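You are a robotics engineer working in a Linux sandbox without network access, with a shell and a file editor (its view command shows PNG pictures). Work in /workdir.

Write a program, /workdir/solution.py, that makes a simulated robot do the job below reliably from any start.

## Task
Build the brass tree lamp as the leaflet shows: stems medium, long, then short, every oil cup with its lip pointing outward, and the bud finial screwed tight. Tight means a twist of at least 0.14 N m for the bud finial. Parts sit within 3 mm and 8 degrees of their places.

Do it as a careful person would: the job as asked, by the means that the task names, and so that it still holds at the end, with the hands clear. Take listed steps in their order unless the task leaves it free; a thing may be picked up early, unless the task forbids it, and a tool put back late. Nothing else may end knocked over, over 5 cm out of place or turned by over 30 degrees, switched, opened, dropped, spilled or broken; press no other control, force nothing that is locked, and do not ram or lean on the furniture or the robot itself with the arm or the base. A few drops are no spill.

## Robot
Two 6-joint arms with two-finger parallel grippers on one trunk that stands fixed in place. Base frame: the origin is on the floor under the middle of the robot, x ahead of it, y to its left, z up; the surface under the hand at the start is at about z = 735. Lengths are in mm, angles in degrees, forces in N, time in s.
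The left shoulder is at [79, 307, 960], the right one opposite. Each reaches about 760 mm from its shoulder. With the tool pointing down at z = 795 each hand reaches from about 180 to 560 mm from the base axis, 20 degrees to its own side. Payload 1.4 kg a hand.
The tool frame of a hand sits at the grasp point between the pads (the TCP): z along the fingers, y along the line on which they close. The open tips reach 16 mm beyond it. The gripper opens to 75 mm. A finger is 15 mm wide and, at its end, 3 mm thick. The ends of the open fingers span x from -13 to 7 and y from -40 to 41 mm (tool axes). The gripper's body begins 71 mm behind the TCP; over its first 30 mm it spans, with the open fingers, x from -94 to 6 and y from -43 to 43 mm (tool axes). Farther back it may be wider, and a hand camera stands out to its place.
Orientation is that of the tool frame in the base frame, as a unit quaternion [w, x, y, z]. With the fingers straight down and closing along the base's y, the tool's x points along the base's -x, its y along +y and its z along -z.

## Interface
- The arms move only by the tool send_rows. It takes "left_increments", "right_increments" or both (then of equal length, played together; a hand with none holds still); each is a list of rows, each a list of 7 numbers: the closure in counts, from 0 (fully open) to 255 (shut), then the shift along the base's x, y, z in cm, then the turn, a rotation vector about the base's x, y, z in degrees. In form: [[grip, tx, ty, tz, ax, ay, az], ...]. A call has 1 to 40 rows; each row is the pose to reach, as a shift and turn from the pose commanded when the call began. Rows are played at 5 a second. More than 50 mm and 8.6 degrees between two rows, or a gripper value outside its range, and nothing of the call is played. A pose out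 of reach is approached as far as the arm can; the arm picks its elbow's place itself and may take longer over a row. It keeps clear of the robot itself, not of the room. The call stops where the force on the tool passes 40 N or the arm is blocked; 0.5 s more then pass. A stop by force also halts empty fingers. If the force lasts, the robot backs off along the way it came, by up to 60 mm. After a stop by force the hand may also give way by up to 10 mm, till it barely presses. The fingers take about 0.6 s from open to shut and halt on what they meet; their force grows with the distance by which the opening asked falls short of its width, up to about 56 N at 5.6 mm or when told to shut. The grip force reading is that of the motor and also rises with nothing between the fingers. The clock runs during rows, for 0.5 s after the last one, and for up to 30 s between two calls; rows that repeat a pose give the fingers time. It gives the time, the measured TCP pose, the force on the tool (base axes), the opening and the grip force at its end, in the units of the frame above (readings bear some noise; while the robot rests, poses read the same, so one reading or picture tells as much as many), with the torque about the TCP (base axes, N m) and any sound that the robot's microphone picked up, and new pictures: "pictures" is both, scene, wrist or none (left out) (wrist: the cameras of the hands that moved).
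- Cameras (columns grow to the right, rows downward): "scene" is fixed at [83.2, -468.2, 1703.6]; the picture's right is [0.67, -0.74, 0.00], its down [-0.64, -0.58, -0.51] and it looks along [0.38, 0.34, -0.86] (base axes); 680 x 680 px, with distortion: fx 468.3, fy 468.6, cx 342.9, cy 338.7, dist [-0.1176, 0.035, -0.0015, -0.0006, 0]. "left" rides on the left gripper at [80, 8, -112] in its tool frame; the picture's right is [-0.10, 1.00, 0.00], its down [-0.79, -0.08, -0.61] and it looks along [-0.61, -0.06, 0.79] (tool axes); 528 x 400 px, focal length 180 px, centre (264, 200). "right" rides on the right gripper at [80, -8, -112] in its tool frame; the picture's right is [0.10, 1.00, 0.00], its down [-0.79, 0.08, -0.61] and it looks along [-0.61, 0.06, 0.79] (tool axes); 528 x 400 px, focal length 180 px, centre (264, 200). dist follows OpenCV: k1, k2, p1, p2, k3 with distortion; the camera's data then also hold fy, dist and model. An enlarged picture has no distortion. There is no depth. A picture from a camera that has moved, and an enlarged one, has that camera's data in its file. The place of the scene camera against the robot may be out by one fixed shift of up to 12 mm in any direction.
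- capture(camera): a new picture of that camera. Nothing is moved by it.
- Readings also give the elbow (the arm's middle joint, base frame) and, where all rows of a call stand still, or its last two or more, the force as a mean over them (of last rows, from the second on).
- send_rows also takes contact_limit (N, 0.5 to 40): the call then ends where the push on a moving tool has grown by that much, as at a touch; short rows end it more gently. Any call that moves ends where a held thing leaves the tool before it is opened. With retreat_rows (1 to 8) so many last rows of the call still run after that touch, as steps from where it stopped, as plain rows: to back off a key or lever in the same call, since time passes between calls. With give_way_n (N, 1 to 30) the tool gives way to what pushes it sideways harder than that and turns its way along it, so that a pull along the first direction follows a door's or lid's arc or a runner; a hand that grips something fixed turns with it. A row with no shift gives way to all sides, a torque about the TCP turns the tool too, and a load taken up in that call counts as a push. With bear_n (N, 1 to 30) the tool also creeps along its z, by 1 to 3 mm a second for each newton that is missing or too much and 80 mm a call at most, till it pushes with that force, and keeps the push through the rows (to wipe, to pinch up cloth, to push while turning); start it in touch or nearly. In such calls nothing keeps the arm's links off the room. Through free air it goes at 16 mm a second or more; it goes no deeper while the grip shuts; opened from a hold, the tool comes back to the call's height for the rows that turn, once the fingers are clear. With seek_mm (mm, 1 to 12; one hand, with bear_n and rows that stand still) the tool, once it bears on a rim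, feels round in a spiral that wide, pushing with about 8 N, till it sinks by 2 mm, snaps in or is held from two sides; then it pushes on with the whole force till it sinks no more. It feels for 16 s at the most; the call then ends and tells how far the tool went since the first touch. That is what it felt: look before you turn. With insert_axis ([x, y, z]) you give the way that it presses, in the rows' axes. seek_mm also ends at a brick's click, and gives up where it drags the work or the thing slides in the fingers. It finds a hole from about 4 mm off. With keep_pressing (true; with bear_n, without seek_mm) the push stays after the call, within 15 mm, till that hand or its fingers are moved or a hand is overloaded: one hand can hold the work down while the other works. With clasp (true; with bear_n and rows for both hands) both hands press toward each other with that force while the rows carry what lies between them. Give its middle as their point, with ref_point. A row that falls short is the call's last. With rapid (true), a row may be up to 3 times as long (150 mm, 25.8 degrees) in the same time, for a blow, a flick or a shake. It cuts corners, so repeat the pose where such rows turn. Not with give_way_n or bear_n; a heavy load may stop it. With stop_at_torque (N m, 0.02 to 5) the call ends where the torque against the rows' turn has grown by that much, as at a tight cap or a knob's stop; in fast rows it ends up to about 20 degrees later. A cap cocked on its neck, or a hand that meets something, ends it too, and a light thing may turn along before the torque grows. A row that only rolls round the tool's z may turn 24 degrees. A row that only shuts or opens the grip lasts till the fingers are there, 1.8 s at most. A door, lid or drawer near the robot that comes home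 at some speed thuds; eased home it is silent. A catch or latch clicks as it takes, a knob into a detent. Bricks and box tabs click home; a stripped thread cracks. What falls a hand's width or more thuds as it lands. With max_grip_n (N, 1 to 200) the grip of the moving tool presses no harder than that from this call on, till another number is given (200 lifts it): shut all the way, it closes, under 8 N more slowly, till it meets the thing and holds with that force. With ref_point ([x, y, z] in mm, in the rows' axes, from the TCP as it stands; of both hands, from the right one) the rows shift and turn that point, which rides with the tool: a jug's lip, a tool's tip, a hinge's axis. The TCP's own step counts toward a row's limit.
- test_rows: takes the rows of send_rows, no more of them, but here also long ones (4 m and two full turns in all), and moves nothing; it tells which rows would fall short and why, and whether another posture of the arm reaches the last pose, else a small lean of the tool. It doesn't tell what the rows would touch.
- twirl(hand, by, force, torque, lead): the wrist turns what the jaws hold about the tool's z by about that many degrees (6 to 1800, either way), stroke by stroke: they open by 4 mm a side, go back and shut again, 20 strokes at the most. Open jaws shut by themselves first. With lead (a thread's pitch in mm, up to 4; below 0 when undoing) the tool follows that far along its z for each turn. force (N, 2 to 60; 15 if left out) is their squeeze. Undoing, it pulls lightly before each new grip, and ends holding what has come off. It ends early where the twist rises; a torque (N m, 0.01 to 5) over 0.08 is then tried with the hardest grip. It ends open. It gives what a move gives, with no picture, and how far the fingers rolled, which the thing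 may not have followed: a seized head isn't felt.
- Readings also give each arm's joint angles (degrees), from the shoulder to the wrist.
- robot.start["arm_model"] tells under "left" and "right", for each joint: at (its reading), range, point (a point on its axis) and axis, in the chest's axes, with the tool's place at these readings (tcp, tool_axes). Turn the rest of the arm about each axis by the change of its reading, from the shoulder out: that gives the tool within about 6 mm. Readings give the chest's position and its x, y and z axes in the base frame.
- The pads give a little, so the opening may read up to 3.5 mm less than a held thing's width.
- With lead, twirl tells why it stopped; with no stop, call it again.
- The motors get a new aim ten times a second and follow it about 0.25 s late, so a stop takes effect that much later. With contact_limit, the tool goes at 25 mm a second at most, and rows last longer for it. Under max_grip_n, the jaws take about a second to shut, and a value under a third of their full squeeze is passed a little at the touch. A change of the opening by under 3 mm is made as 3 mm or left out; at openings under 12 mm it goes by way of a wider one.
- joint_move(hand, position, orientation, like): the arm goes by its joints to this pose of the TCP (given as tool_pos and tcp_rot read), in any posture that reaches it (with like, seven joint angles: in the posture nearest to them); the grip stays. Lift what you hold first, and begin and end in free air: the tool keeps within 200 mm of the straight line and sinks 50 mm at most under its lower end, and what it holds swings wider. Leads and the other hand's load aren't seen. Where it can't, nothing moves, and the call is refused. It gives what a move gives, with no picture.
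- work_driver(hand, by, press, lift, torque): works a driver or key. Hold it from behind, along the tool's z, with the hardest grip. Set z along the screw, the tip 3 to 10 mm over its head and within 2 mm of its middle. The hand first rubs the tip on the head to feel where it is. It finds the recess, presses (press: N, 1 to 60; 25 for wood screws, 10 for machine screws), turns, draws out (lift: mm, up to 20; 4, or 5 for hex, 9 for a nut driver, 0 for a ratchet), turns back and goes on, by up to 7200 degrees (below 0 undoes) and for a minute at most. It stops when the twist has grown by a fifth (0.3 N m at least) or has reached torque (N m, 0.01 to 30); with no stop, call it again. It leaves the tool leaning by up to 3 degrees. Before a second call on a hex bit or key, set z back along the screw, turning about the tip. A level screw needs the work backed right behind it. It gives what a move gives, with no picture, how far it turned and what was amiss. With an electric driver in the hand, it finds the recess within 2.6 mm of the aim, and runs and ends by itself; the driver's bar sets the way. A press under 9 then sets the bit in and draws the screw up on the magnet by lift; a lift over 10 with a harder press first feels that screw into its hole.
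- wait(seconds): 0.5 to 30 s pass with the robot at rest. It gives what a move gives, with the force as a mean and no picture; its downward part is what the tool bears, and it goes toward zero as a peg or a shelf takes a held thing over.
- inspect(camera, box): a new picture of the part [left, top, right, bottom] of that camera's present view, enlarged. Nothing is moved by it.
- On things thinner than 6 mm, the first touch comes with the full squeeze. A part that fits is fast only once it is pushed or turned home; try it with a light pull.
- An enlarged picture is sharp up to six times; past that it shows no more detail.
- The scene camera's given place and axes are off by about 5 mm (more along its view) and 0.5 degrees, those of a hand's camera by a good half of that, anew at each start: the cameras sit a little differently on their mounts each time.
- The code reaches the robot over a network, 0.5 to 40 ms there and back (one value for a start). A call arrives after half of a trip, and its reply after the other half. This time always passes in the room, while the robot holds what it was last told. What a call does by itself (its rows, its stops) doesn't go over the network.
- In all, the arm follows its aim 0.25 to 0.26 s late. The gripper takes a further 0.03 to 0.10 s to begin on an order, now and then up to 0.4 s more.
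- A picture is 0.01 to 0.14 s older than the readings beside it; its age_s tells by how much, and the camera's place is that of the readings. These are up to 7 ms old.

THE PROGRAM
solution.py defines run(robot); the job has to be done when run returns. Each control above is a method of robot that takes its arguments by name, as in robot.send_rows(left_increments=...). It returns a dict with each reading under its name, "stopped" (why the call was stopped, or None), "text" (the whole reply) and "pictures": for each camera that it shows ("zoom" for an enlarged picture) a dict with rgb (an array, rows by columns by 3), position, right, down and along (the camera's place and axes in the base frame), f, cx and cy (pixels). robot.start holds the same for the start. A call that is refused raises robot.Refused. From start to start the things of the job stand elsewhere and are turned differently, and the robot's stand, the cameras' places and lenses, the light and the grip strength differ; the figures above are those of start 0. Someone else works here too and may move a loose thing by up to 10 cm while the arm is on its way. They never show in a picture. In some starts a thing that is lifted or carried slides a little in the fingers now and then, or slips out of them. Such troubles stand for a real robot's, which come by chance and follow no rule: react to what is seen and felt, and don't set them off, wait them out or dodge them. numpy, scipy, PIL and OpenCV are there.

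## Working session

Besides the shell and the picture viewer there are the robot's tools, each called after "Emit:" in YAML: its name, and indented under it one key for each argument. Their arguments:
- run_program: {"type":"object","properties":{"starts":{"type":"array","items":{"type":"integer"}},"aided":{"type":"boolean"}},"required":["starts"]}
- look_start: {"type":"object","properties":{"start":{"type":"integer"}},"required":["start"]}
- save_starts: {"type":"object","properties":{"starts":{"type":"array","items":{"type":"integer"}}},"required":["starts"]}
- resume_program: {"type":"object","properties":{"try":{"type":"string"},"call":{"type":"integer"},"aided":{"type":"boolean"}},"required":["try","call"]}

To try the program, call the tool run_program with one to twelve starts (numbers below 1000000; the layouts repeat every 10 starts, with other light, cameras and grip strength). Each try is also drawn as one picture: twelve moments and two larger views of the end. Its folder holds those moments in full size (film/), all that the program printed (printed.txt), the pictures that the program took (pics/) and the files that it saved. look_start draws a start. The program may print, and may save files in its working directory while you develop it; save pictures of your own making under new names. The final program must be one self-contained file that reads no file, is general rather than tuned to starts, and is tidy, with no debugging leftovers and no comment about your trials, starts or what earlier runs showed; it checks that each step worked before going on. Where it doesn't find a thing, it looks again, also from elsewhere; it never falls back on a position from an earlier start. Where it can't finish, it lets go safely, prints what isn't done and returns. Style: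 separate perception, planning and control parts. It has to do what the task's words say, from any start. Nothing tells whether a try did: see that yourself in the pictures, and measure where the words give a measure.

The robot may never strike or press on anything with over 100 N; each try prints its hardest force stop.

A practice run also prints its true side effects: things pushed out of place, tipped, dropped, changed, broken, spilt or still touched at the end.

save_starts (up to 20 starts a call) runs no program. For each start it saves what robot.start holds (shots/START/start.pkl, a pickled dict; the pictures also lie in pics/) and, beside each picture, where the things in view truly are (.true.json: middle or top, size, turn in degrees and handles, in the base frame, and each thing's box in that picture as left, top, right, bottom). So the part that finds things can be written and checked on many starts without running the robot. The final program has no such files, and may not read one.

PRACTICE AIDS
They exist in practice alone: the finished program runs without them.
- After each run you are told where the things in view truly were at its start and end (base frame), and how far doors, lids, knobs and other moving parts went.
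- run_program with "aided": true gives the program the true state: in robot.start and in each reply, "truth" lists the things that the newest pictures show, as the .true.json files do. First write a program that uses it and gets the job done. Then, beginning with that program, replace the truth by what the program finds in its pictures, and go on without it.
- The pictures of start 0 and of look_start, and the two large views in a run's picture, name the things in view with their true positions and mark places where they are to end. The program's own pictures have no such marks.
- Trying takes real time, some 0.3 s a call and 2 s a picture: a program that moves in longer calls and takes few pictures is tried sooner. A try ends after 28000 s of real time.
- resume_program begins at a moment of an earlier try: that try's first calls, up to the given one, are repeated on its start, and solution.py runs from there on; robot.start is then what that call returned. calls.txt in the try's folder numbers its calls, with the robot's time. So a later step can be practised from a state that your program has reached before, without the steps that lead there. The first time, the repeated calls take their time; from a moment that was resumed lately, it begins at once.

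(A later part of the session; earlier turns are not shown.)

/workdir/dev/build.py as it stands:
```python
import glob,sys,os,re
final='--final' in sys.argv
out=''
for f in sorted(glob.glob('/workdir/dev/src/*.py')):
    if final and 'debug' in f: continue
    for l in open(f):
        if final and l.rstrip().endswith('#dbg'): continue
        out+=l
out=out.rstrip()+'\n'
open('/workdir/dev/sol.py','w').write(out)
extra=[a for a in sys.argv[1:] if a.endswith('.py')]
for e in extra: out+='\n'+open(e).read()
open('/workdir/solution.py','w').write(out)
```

```bash
cd /workdir && python3 dev/lint.py; wc -l dev/src/*.py; ls runs | tail -20
```

```text
used once: []
2571 lines; 0 over 120
   197 dev/src/a_geometry.py
   211 dev/src/b_models.py
   590 dev/src/c_vision.py
   515 dev/src/d_planning.py
   168 dev/src/e_control.py
   308 dev/src/f_job.py
   609 dev/src/g_build.py
    80 dev/src/y_debug.py
  2678 total
022_start53
022_start59
022_start62
022_start64
022_start66
022_start67
023_start70
023_start71
023_start72
023_start73
023_start74
023_start75
023_start78
023_start79
024_start80
024_start83
024_start84
024_start85
024_start86
024_start89
```

```bash
cd /workdir && python3 dev/build.py --final && wc solution.py && sed -n 1,420p solution.py
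```

```text
  2570  15134 129388 solution.py
"""Builds the brass tree lamp.

The arm nearer to the lamp foot (the builder) fits every part. The other arm (the helper)
brings the parts that the builder cannot reach and lends its camera as a side view.
Lengths are in mm, angles in degrees; a pose is a 4 x 4 matrix in the base frame.
"""
import copy
import functools
import heapq
import itertools

import cv2
import numpy as np
from scipy.optimize import least_squares, linear_sum_assignment
from scipy.spatial import ConvexHull
from scipy.spatial.distance import cdist
from scipy.spatial.transform import Rotation

cv2.setNumThreads(1)

# ======================================================================================
# Geometry
# ======================================================================================

UP = np.array([0.0, 0.0, 1.0])


def shift(x, y=None, z=None):
    """Pose of a pure shift, given as one vector or three numbers (arrays give many poses)."""
    vector = np.asarray(x, float) if y is None else np.stack(np.broadcast_arrays(x, y, z), -1)
    pose = np.tile(np.eye(4), vector.shape[:-1] + (1, 1))
    pose[..., :3, 3] = vector
    return pose


def turn(axis, angle):
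    """Pose of a pure turn about "x", "y" or "z" (an array of angles gives many poses)."""
    i, j = {"x": (1, 2), "y": (2, 0), "z": (0, 1)}[axis]
    angle = np.radians(angle)
    pose = np.tile(np.eye(4), np.shape(angle) + (1, 1))
    pose[..., i, i] = pose[..., j, j] = np.cos(angle)
    pose[..., j, i] = np.sin(angle)
    pose[..., i, j] = -np.sin(angle)
    return pose


def turn_about(point, angle):
    """Pose of a turn about the upright line through the point."""
    return shift(point) @ turn("z", angle) @ shift(-point)


def pivot_of(start, end, near):
    """The point, at the height of near, about whose upright line a pose has turned from start to end."""
    motion = end @ invert(start)
    way = apply(motion, near[None])[0] - near
    return near + np.r_[np.linalg.solve(np.eye(2) - motion[:2, :2], way[:2]), 0]


def make_pose(rotation, position):
    pose = shift(position)
    pose[:3, :3] = rotation
    return pose


def invert(pose):
    return np.linalg.inv(pose)


def apply(pose, points):
    return points @ np.swapaxes(pose[..., :3, :3], -1, -2) + pose[..., None, :3, 3]


def nudge(pose, twist):
    """The pose turned about its own origin by twist[:3] and shifted by twist[3:]."""
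    rotation = Rotation.from_rotvec(twist[:3], degrees=True).as_matrix()
    return make_pose(rotation @ pose[:3, :3], pose[:3, 3] + twist[3:])


def twist_between(start, end):
    """The twist that nudges start onto end."""
    rotation = Rotation.from_matrix(end[..., :3, :3] @ np.swapaxes(start[..., :3, :3], -1, -2))
    return np.concatenate([rotation.as_rotvec(degrees=True), end[..., :3, 3] - start[..., :3, 3]], -1)


def norm(vector):
    return np.linalg.norm(vector, axis=-1)


def wrap(angle, period=360.0):
    return (angle + period / 2) % period - period / 2


def bearing(vector):
    return np.degrees(np.arctan2(vector[..., 1], vector[..., 0]))


def heading(angle):
    return turn("z", angle)[..., :3, 0]


def angle_between(a, b):
    return np.degrees(np.arctan2(norm(np.cross(a, b)), np.sum(a * b, -1)))


def tilt_of(pose):
    return angle_between(pose[..., :3, 2], UP)


def aligned(pose, axis):
    """The pose turned the shortest way till its z lies along the axis."""
    normal = np.cross(pose[:3, 2], axis)
    angle = angle_between(pose[:3, 2], axis)
    return nudge(pose, np.r_[normal / max(norm(normal), 1e-9) * angle, 0, 0, 0])


def tool_attitude(azimuth, pitch):
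    """Fingers leaning by pitch from straight down toward the azimuth, closing level."""
    return turn("z", azimuth) @ turn("y", 180.0 - np.asarray(pitch))


def ring(radius, height, count=48):
    return radius * heading(np.arange(count) * 360.0 / count) + height * UP


def box(xs, ys, zs):
    return np.array(list(itertools.product(xs, ys, zs)), float)


def lathe(profile, count=48):
    """Convex pieces of the solid that a (radius, height) profile sweeps round z."""
    runs = [list(profile[:2])]
    for radius, height in profile[2:]:
        (r0, h0), (r1, h1) = runs[-1][-2:]
        if (r1 - r0) * (height - h1) < (h1 - h0) * (radius - r1):
            runs.append([(r1, h1)])
        runs[-1].append((radius, height))
    return [np.vstack([ring(r, h, count) for r, h in run]) for run in runs]


def strip(stations, low, high):
    """Flat convex piece along x, from (x, half width) stations."""
    return np.vstack([box([x], [-half, half], [low, high]) for x, half in stations])


def thinned(points, spacing):
    return points[np.unique(np.round(points / spacing), axis=0, return_index=True)[1]]


def clustered(points, cell=24.0, size=40):
    """The points in compact groups of equal size, as one array."""
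    labels = np.unique(np.floor(points / cell), axis=0, return_inverse=True)[1].ravel()
    groups = [points[labels == label] for label in np.unique(labels)]
    return np.array([np.resize(group[i:i + size], (size, 3))
                     for group in groups for i in range(0, len(group), size)]).reshape(-1, size, 3)


class Convex:
    """A convex solid, for distances, lines of sight and points spread over its surface."""

    def __init__(self, corners):
        self.corners = corners
        self.hull = ConvexHull(corners)
        self.planes = thinned(self.hull.equations, np.array([0.01, 0.01, 0.01, 0.1]))

    def distance(self, points):
        """A lower bound of the distance from outside; negative inside."""
        heights = self.planes[:, :3] @ points.reshape(-1, 3).T + self.planes[:, 3:]
        return heights.max(0).reshape(points.shape[:-1])

    def hides(self, origin, points, margin=0.0):
        """Which of the points have the solid between them and the origin."""
        rate = (points - origin) @ self.planes[:, :3].T
        room = margin - self.planes[:, 3] - self.planes[:, :3] @ origin
        reach = room / np.where(np.abs(rate) < 1e-9, 1e-9, rate)
        enters = np.where(rate < 0, reach, 0).max(1)
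        leaves = np.where(rate >= 0, reach, 1).min(1)
        return enters < np.minimum(leaves, 1)

    def surface(self, spacing):
        points = []
        for a, b, c in self.corners[self.hull.simplices]:
            count = int(max(norm(a - b), norm(b - c), norm(c - a)) / spacing) + 2
            u, v = np.triu_indices(count)
            points.append(a + np.outer(count - 1 - v, b - a) / (count - 1) + np.outer(u, c - a) / (count - 1))
        return thinned(np.vstack([self.corners] + points), spacing)


class Shell:
    """The convex solids of one rigid thing, with a few points on their surfaces."""

    def __init__(self, pieces):
        self.solids = [Convex(piece) for piece in pieces]
        self.points = thinned(np.vstack([solid.surface(35.0) for solid in self.solids]), 1.0)
        self.middle = (self.points.max(0) + self.points.min(0)) / 2
        self.radius = norm(self.points - self.middle).max()


# ======================================================================================
# Models of the kit and of the robot
# ======================================================================================

TABLE_Z = 735.0
BOARD_Z = 747.0
WORK_BOARD = (228.0, 388.0)
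PARTS_BOARD = (228.0, 346.5)
TABLE_END = 405.0
PEGS = [(85, 160), (85, -30), (85, -95), (85, -160)]
COLLAR_HEIGHT = 40.0
ROD_HEIGHT = 233.0
SOCKET_FLOOR = 5.0
THREAD_PITCH = 1.2
THREAD_LEAD_IN = 5.3
SOCKET_RIM = 11.0


class Kind:
    """One kind of part. Its frame has the origin in the middle of its underside, z up.

    core: the round convex pieces that the fingers may touch; extras: those they may not.
    folds: its symmetry about z (0 for round). tilts: the ways in which it comes to rest.
    """

    def __init__(self, name, core, grip_height, grip_width, tilts, extras=(), folds=0,
                 reversible=False, reach=0.0):
        self.name, self.core, self.pieces, self.tilts = name, core, core + list(extras), tilts
        self.grip_height, self.grip_width = grip_height, grip_width
        self.folds, self.reversible, self.reach = folds, reversible, reach
        self.corners = np.vstack(self.pieces)
        self.height = self.corners[:, 2].max()
        self.middle = np.array([0.0, 0.0, self.height / 2])
        self.radius = norm(self.corners - self.middle).max()
        self.flip = shift(self.middle) @ turn("y", 180.0) @ shift(-self.middle)
        self.points = self._surface(self.pieces)
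        self.clusters = clustered(self.points)
        self.shell = Shell([piece[::6] if len(piece) >= 96 else piece for piece in self.pieces])
        self.extra_clusters = clustered(self._surface(extras)) if extras else self.clusters[:0]

    def equals(self, pose):
        """The poses in which the part looks the same as in this one."""
        poses = pose @ turn("z", np.arange(0, 360, 360 / self.folds if self.folds else 5.0))
        return np.concatenate([poses, poses @ self.flip]) if self.reversible else poses

    @staticmethod
    def _surface(pieces):
        coarse = [Convex(piece[::3] if len(piece) >= 96 else piece) for piece in pieces]
        return thinned(np.vstack([solid.surface(5.0) for solid in coarse]), 5.0)


def stem_kind(name, height, half_profile):
    half = [(13.4, 0), (14.3, 1.2), (12.9, 4), (11.6, 4.5)] + half_profile
    profile = half + [(r, height - h) for r, h in half[-2::-1]]
    return Kind(name, lathe(profile), height / 2, 2 * half[-1][0], (0, 90), reversible=True)


def crown_kind(name, arms, reach):
    hub = lathe([(13.5, 0), (13.5, 21.3), (14.6, 22.4), (13.5, 24)])
    socket = lathe([(15.5, 0), (15.5, SOCKET_RIM)])[0] + [reach, 0, 0]
    arm = strip([(12, 3.8), (reach / 2, 6.1), (reach - 13, 3.2)], 0.8, 5.6)
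    extras = [apply(turn("z", k * 360.0 / arms), piece) for k in range(arms) for piece in (arm, socket)]
    return Kind(name, hub, 19.0, 27.0, (0,), extras, folds=arms, reach=reach)


MEDIUM = stem_kind("medium stem", 44, [(12.8, 9), (15.4, 13), (17.5, 17), (18.4, 19.8), (18.6, 22)])
LONG = stem_kind("long stem", 60, [(12.6, 12), (13.9, 18), (15.2, 24), (15.7, 30)])
SHORT = stem_kind("short stem", 28, [(12.6, 7.5), (14.5, 10), (15.9, 12), (16.3, 14)])
LOWER_CROWN = crown_kind("four-armed crown", 4, 80.0)
UPPER_CROWN = crown_kind("three-armed crown", 3, 56.0)
CUP = Kind("oil cup",
           lathe([(10.1, 0), (11.1, 1), (11.1, 7.5), (18.6, 12.3), (21.65, 18), (21.65, 23.8), (22, 25.3)]),
           21.5, 41.0, (0, 56, 180), [strip([(19, 8), (33.6, 1.0)], 19.7, 25.3)], folds=1)
TILT_ON_LIP = 43.0
CUP_TOP = [ring(21.7, 25.3), strip([(19, 8), (33.6, 1.0)], 25.3, 25.3)]
CUP_MOUTH, CUP_FLOOR = [ring(19.55, 25.3)], [ring(19.55, 21.3)]
WICK_BENDS = np.array([(4, 0, 16.5), (12.2, 0, 18.6), (19.8, 0, 26.4), (32.5, 0, 27.1)])
WICK_LINE = np.vstack([np.linspace(a, b, 7)[1:] for a, b in zip(WICK_BENDS, WICK_BENDS[1:])])
WICK_SECTION = apply(turn("y", 90.0), ring(1.65, 0, 8))
WICK = [np.vstack([WICK_SECTION + a, WICK_SECTION + b]) for a, b in zip(WICK_BENDS, WICK_BENDS[1:])]
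FINIAL = Kind("bud finial",
              lathe([(13.2, 0), (13.9, 1.5), (13.2, 2.8), (13.2, 13), (13.9, 14.3), (13.2, 16), (8, 16.1),
                     (11.6, 21), (13.3, 27), (11.2, 34), (5.7, 43), (0.5, 52)]),
              16.0, 27.0, (0, 90, 120))
FOOT = Kind("lamp foot",
            lathe([(73, 0), (73, 4.4), (65, 9.4), (58, 15), (48, 18.5), (36, 22), (26, 27.5), (18, 34.5),
                   (20.5, 36.5), (20.5, COLLAR_HEIGHT), (3.8, COLLAR_HEIGHT + 0.01),
                   (3.8, ROD_HEIGHT - 1), (2.9, ROD_HEIGHT)], 96),
            0.0, 0.0, (0,))
STACK = [MEDIUM, LOWER_CROWN, LONG, UPPER_CROWN, SHORT, FINIAL]
KIT = [CUP] * 7 + STACK
TIGHTENING_DRAG = 1.5  # the finial takes the crowns along by about this angle
CROWN_YAW = {LOWER_CROWN: 45.0 + TIGHTENING_DRAG, UPPER_CROWN: TIGHTENING_DRAG}

MAX_OPENING = 75.0
UPPER_ARM, FOREARM, WRIST_LINK, FOREARM_BEND = 264.0, 252.24, 74.0, 13.76
WRIST_TO_TCP = np.array([44.0, 0.0, 166.3])
JOINT_LOW = np.array([-140.0, -88.0, 31.0, -88.0, -88.0, -118.0])
JOINT_HIGH = np.array([140.0, 118.0, 172.0, 88.0, 88.0, 118.0])

FINGER_SECTIONS = [box((-4, 6.3), (0, 2.6), [15.2]), box((-13.4, 6.2), (0, 4.6), [6]),
                   box((-27, 6.4), (0.7, 6.7), [-9.2]), box((-56.4, 6.4), (3.6, 17), [-35]),
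                   box((-80, 6.4), (3.6, 25), [-52]), box((-94, 6.4), (3.6, 25), [-64])]
FINGER_PIECES = [np.vstack(FINGER_SECTIONS[first:last]) for first, last in ((0, 3), (2, 4), (3, 6))]
HAND_PIECES = [box((-94, 8), (-44, 44), (-95, -64)),
               np.vstack([ring(32, z, 8) + [-44, 0, 0] for z in (-90, -200)]),
               box((-92, -70), (-22, 22), (-112, -90))]
CAMERA_PIECES = [box((-15, 80), (-6, 6), (-130, -118)),
                 np.vstack([box([x], (-22, 22), [z]) for x, z in ((76, -122), (92, -103), (107, -118), (91, -137))])]
FINGER, HAND, CAMERA = Shell(FINGER_PIECES), Shell(HAND_PIECES), Shell(CAMERA_PIECES)
WRIST = Shell([box((-105, 35), (-40, 40), (-45, 39)), box((-43, 43), (-43, 43), (-117, -40))])
LOWER_ARM = Shell([box((-56, 42), (-44, 44), (-FOREARM, 0))])


def finger_poses(opening):
    """Both fingers in the tool frame; the second is the mirror image of the first."""
    return [np.diag([1.0, side, 1.0, 1.0]) @ shift(0.0, np.asarray(opening) / 2, 0.0) for side in (1, -1)]


def hand_shells(tool, opening):
    return [(tool, HAND), (tool, CAMERA)] + [(tool @ finger, FINGER) for finger in finger_poses(opening)]


def link_poses(joints):
    """Poses of forearm, wrist and tool in the shoulder's frame."""
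    q = np.moveaxis(np.asarray(joints, float), -1, 0)
    elbow = turn("z", q[0]) @ shift(20, 0, 0) @ turn("y", q[1]) @ shift(0, 0, UPPER_ARM)
    forearm = elbow @ turn("y", q[2] - FOREARM_BEND) @ shift(0, 0, FOREARM)
    wrist = forearm @ turn("y", q[3] + FOREARM_BEND) @ shift(0, 0, WRIST_LINK)
    return forearm, wrist, wrist @ turn("x", q[4]) @ turn("z", q[5]) @ shift(WRIST_TO_TCP)


def solve_joints(tool):
    """Elbow-up joints for tool poses in the shoulder's frame; NaN where out of reach."""
    wrist = tool[..., :3, 3] - tool[..., :3, :3] @ WRIST_TO_TCP
    yaw = bearing(wrist)
    axes = turn("z", -yaw) @ tool
    pitch = np.arctan2(axes[..., 0, 2], axes[..., 2, 2]) % (2 * np.pi)
    out = norm(wrist[..., :2]) - 20 - WRIST_LINK * np.sin(pitch)
    high = wrist[..., 2] - WRIST_LINK * np.cos(pitch)
    cosine = (out ** 2 + high ** 2 - UPPER_ARM ** 2 - FOREARM ** 2) / (2 * UPPER_ARM * FOREARM)
    bend = np.arccos(np.where(np.abs(cosine) <= 1, cosine, np.nan))
    lean = np.arctan2(out, high) - np.arctan2(FOREARM * np.sin(bend), UPPER_ARM + FOREARM * cosine)
    elbow = bend + np.radians(FOREARM_BEND)
    rest = [lean, elbow, pitch - lean - elbow, -np.arcsin(axes[..., 1, 2].clip(-1, 1)),
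            np.arctan2(axes[..., 1, 0], axes[..., 1, 1])]
    return np.stack([yaw, *np.degrees(rest)], -1)


class ArmModel:
    """Kinematics of one arm, with the errors that lie between its readings and the truth."""

    ERROR_SPREAD = np.array([0.6, 1.0, 2.0, 25, 25, 10] + [2.0] * 6 + [0.3] * 3 + [1.0] * 3)

    def __init__(self, shoulder, mount):
        self.shoulder, self.mount = shift(shoulder), mount
        self.sightings = []
        self.errors = np.zeros(18)
        self._use(self.errors)

    def _use(self, errors):
        self.base = nudge(self.shoulder, errors[:6])
        self.offsets = errors[6:12]
        self.flange = nudge(np.eye(4), errors[12:])

    def read_joints(self, read_pose):
        return solve_joints(invert(self.shoulder) @ read_pose)

    def read_pose(self, joints):
        return self.shoulder @ link_poses(joints)[2]

    def links(self, joints):
        forearm, wrist, tool = link_poses(joints + self.offsets)
        return self.base @ forearm, self.base @ wrist, self.base @ tool @ self.flange

    def tool(self, joints):
        return self.links(joints)[2]

    def camera(self, joints):
        return self.tool(joints) @ self.mount

    def shells(self, joints, opening):
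        forearm, wrist, tool = self.links(joints)
        return hand_shells(tool, opening) + [(wrist, WRIST), (forearm, LOWER_ARM)]

    def joints_for(self, tool):
        return solve_joints(invert(self.base) @ tool @ invert(self.flange)) - self.offsets

    @staticmethod
    def leeway(joints):
        """Degrees left to the nearest joint limit, negative out of reach. A stretched arm bends its wrist less."""
        wrist_room = 91 - 140 / np.maximum(joints[..., 2] - FOREARM_BEND, 1) - joints[..., 3]
        room = np.minimum(joints - JOINT_LOW, JOINT_HIGH - joints).min(-1)
        return np.nan_to_num(np.minimum(room, wrist_room), nan=-90.0)

    def learn(self, joints, camera, covariance):
        """Takes in one measured camera pose and fits the errors to all of them."""
        covariance = covariance + np.diag([0.12] * 3 + [0.7] * 3) ** 2
        self.sightings.append((joints, camera, np.linalg.cholesky(np.linalg.inv(covariance)).T))
        all_joints, cameras, weights = (np.array(column) for column in zip(*self.sightings))

        def misfit(scaled):
            self._use(scaled * self.ERROR_SPREAD)
            return np.r_[scaled, (weights @ twist_between(self.camera(all_joints), cameras)[..., None]).ravel()]

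        best = least_squares(misfit, self.errors / self.ERROR_SPREAD, loss="soft_l1", f_scale=3.0,
                             ftol=1e-3, max_nfev=20)
        self.errors = best.x * self.ERROR_SPREAD
        self._use(self.errors)


# ======================================================================================
# Perception: fitting outlines of known shapes to pictures
# ======================================================================================

FIXED = (0.0,) * 6
GIRTH_DOUBT = 0.3


class Body:
    """Something with an uncertain pose. spread: its doubt in degrees about, and mm along, x, y, z."""

    def __init__(self, pieces, pose, spread=FIXED, colour="brass", kind=None):
```

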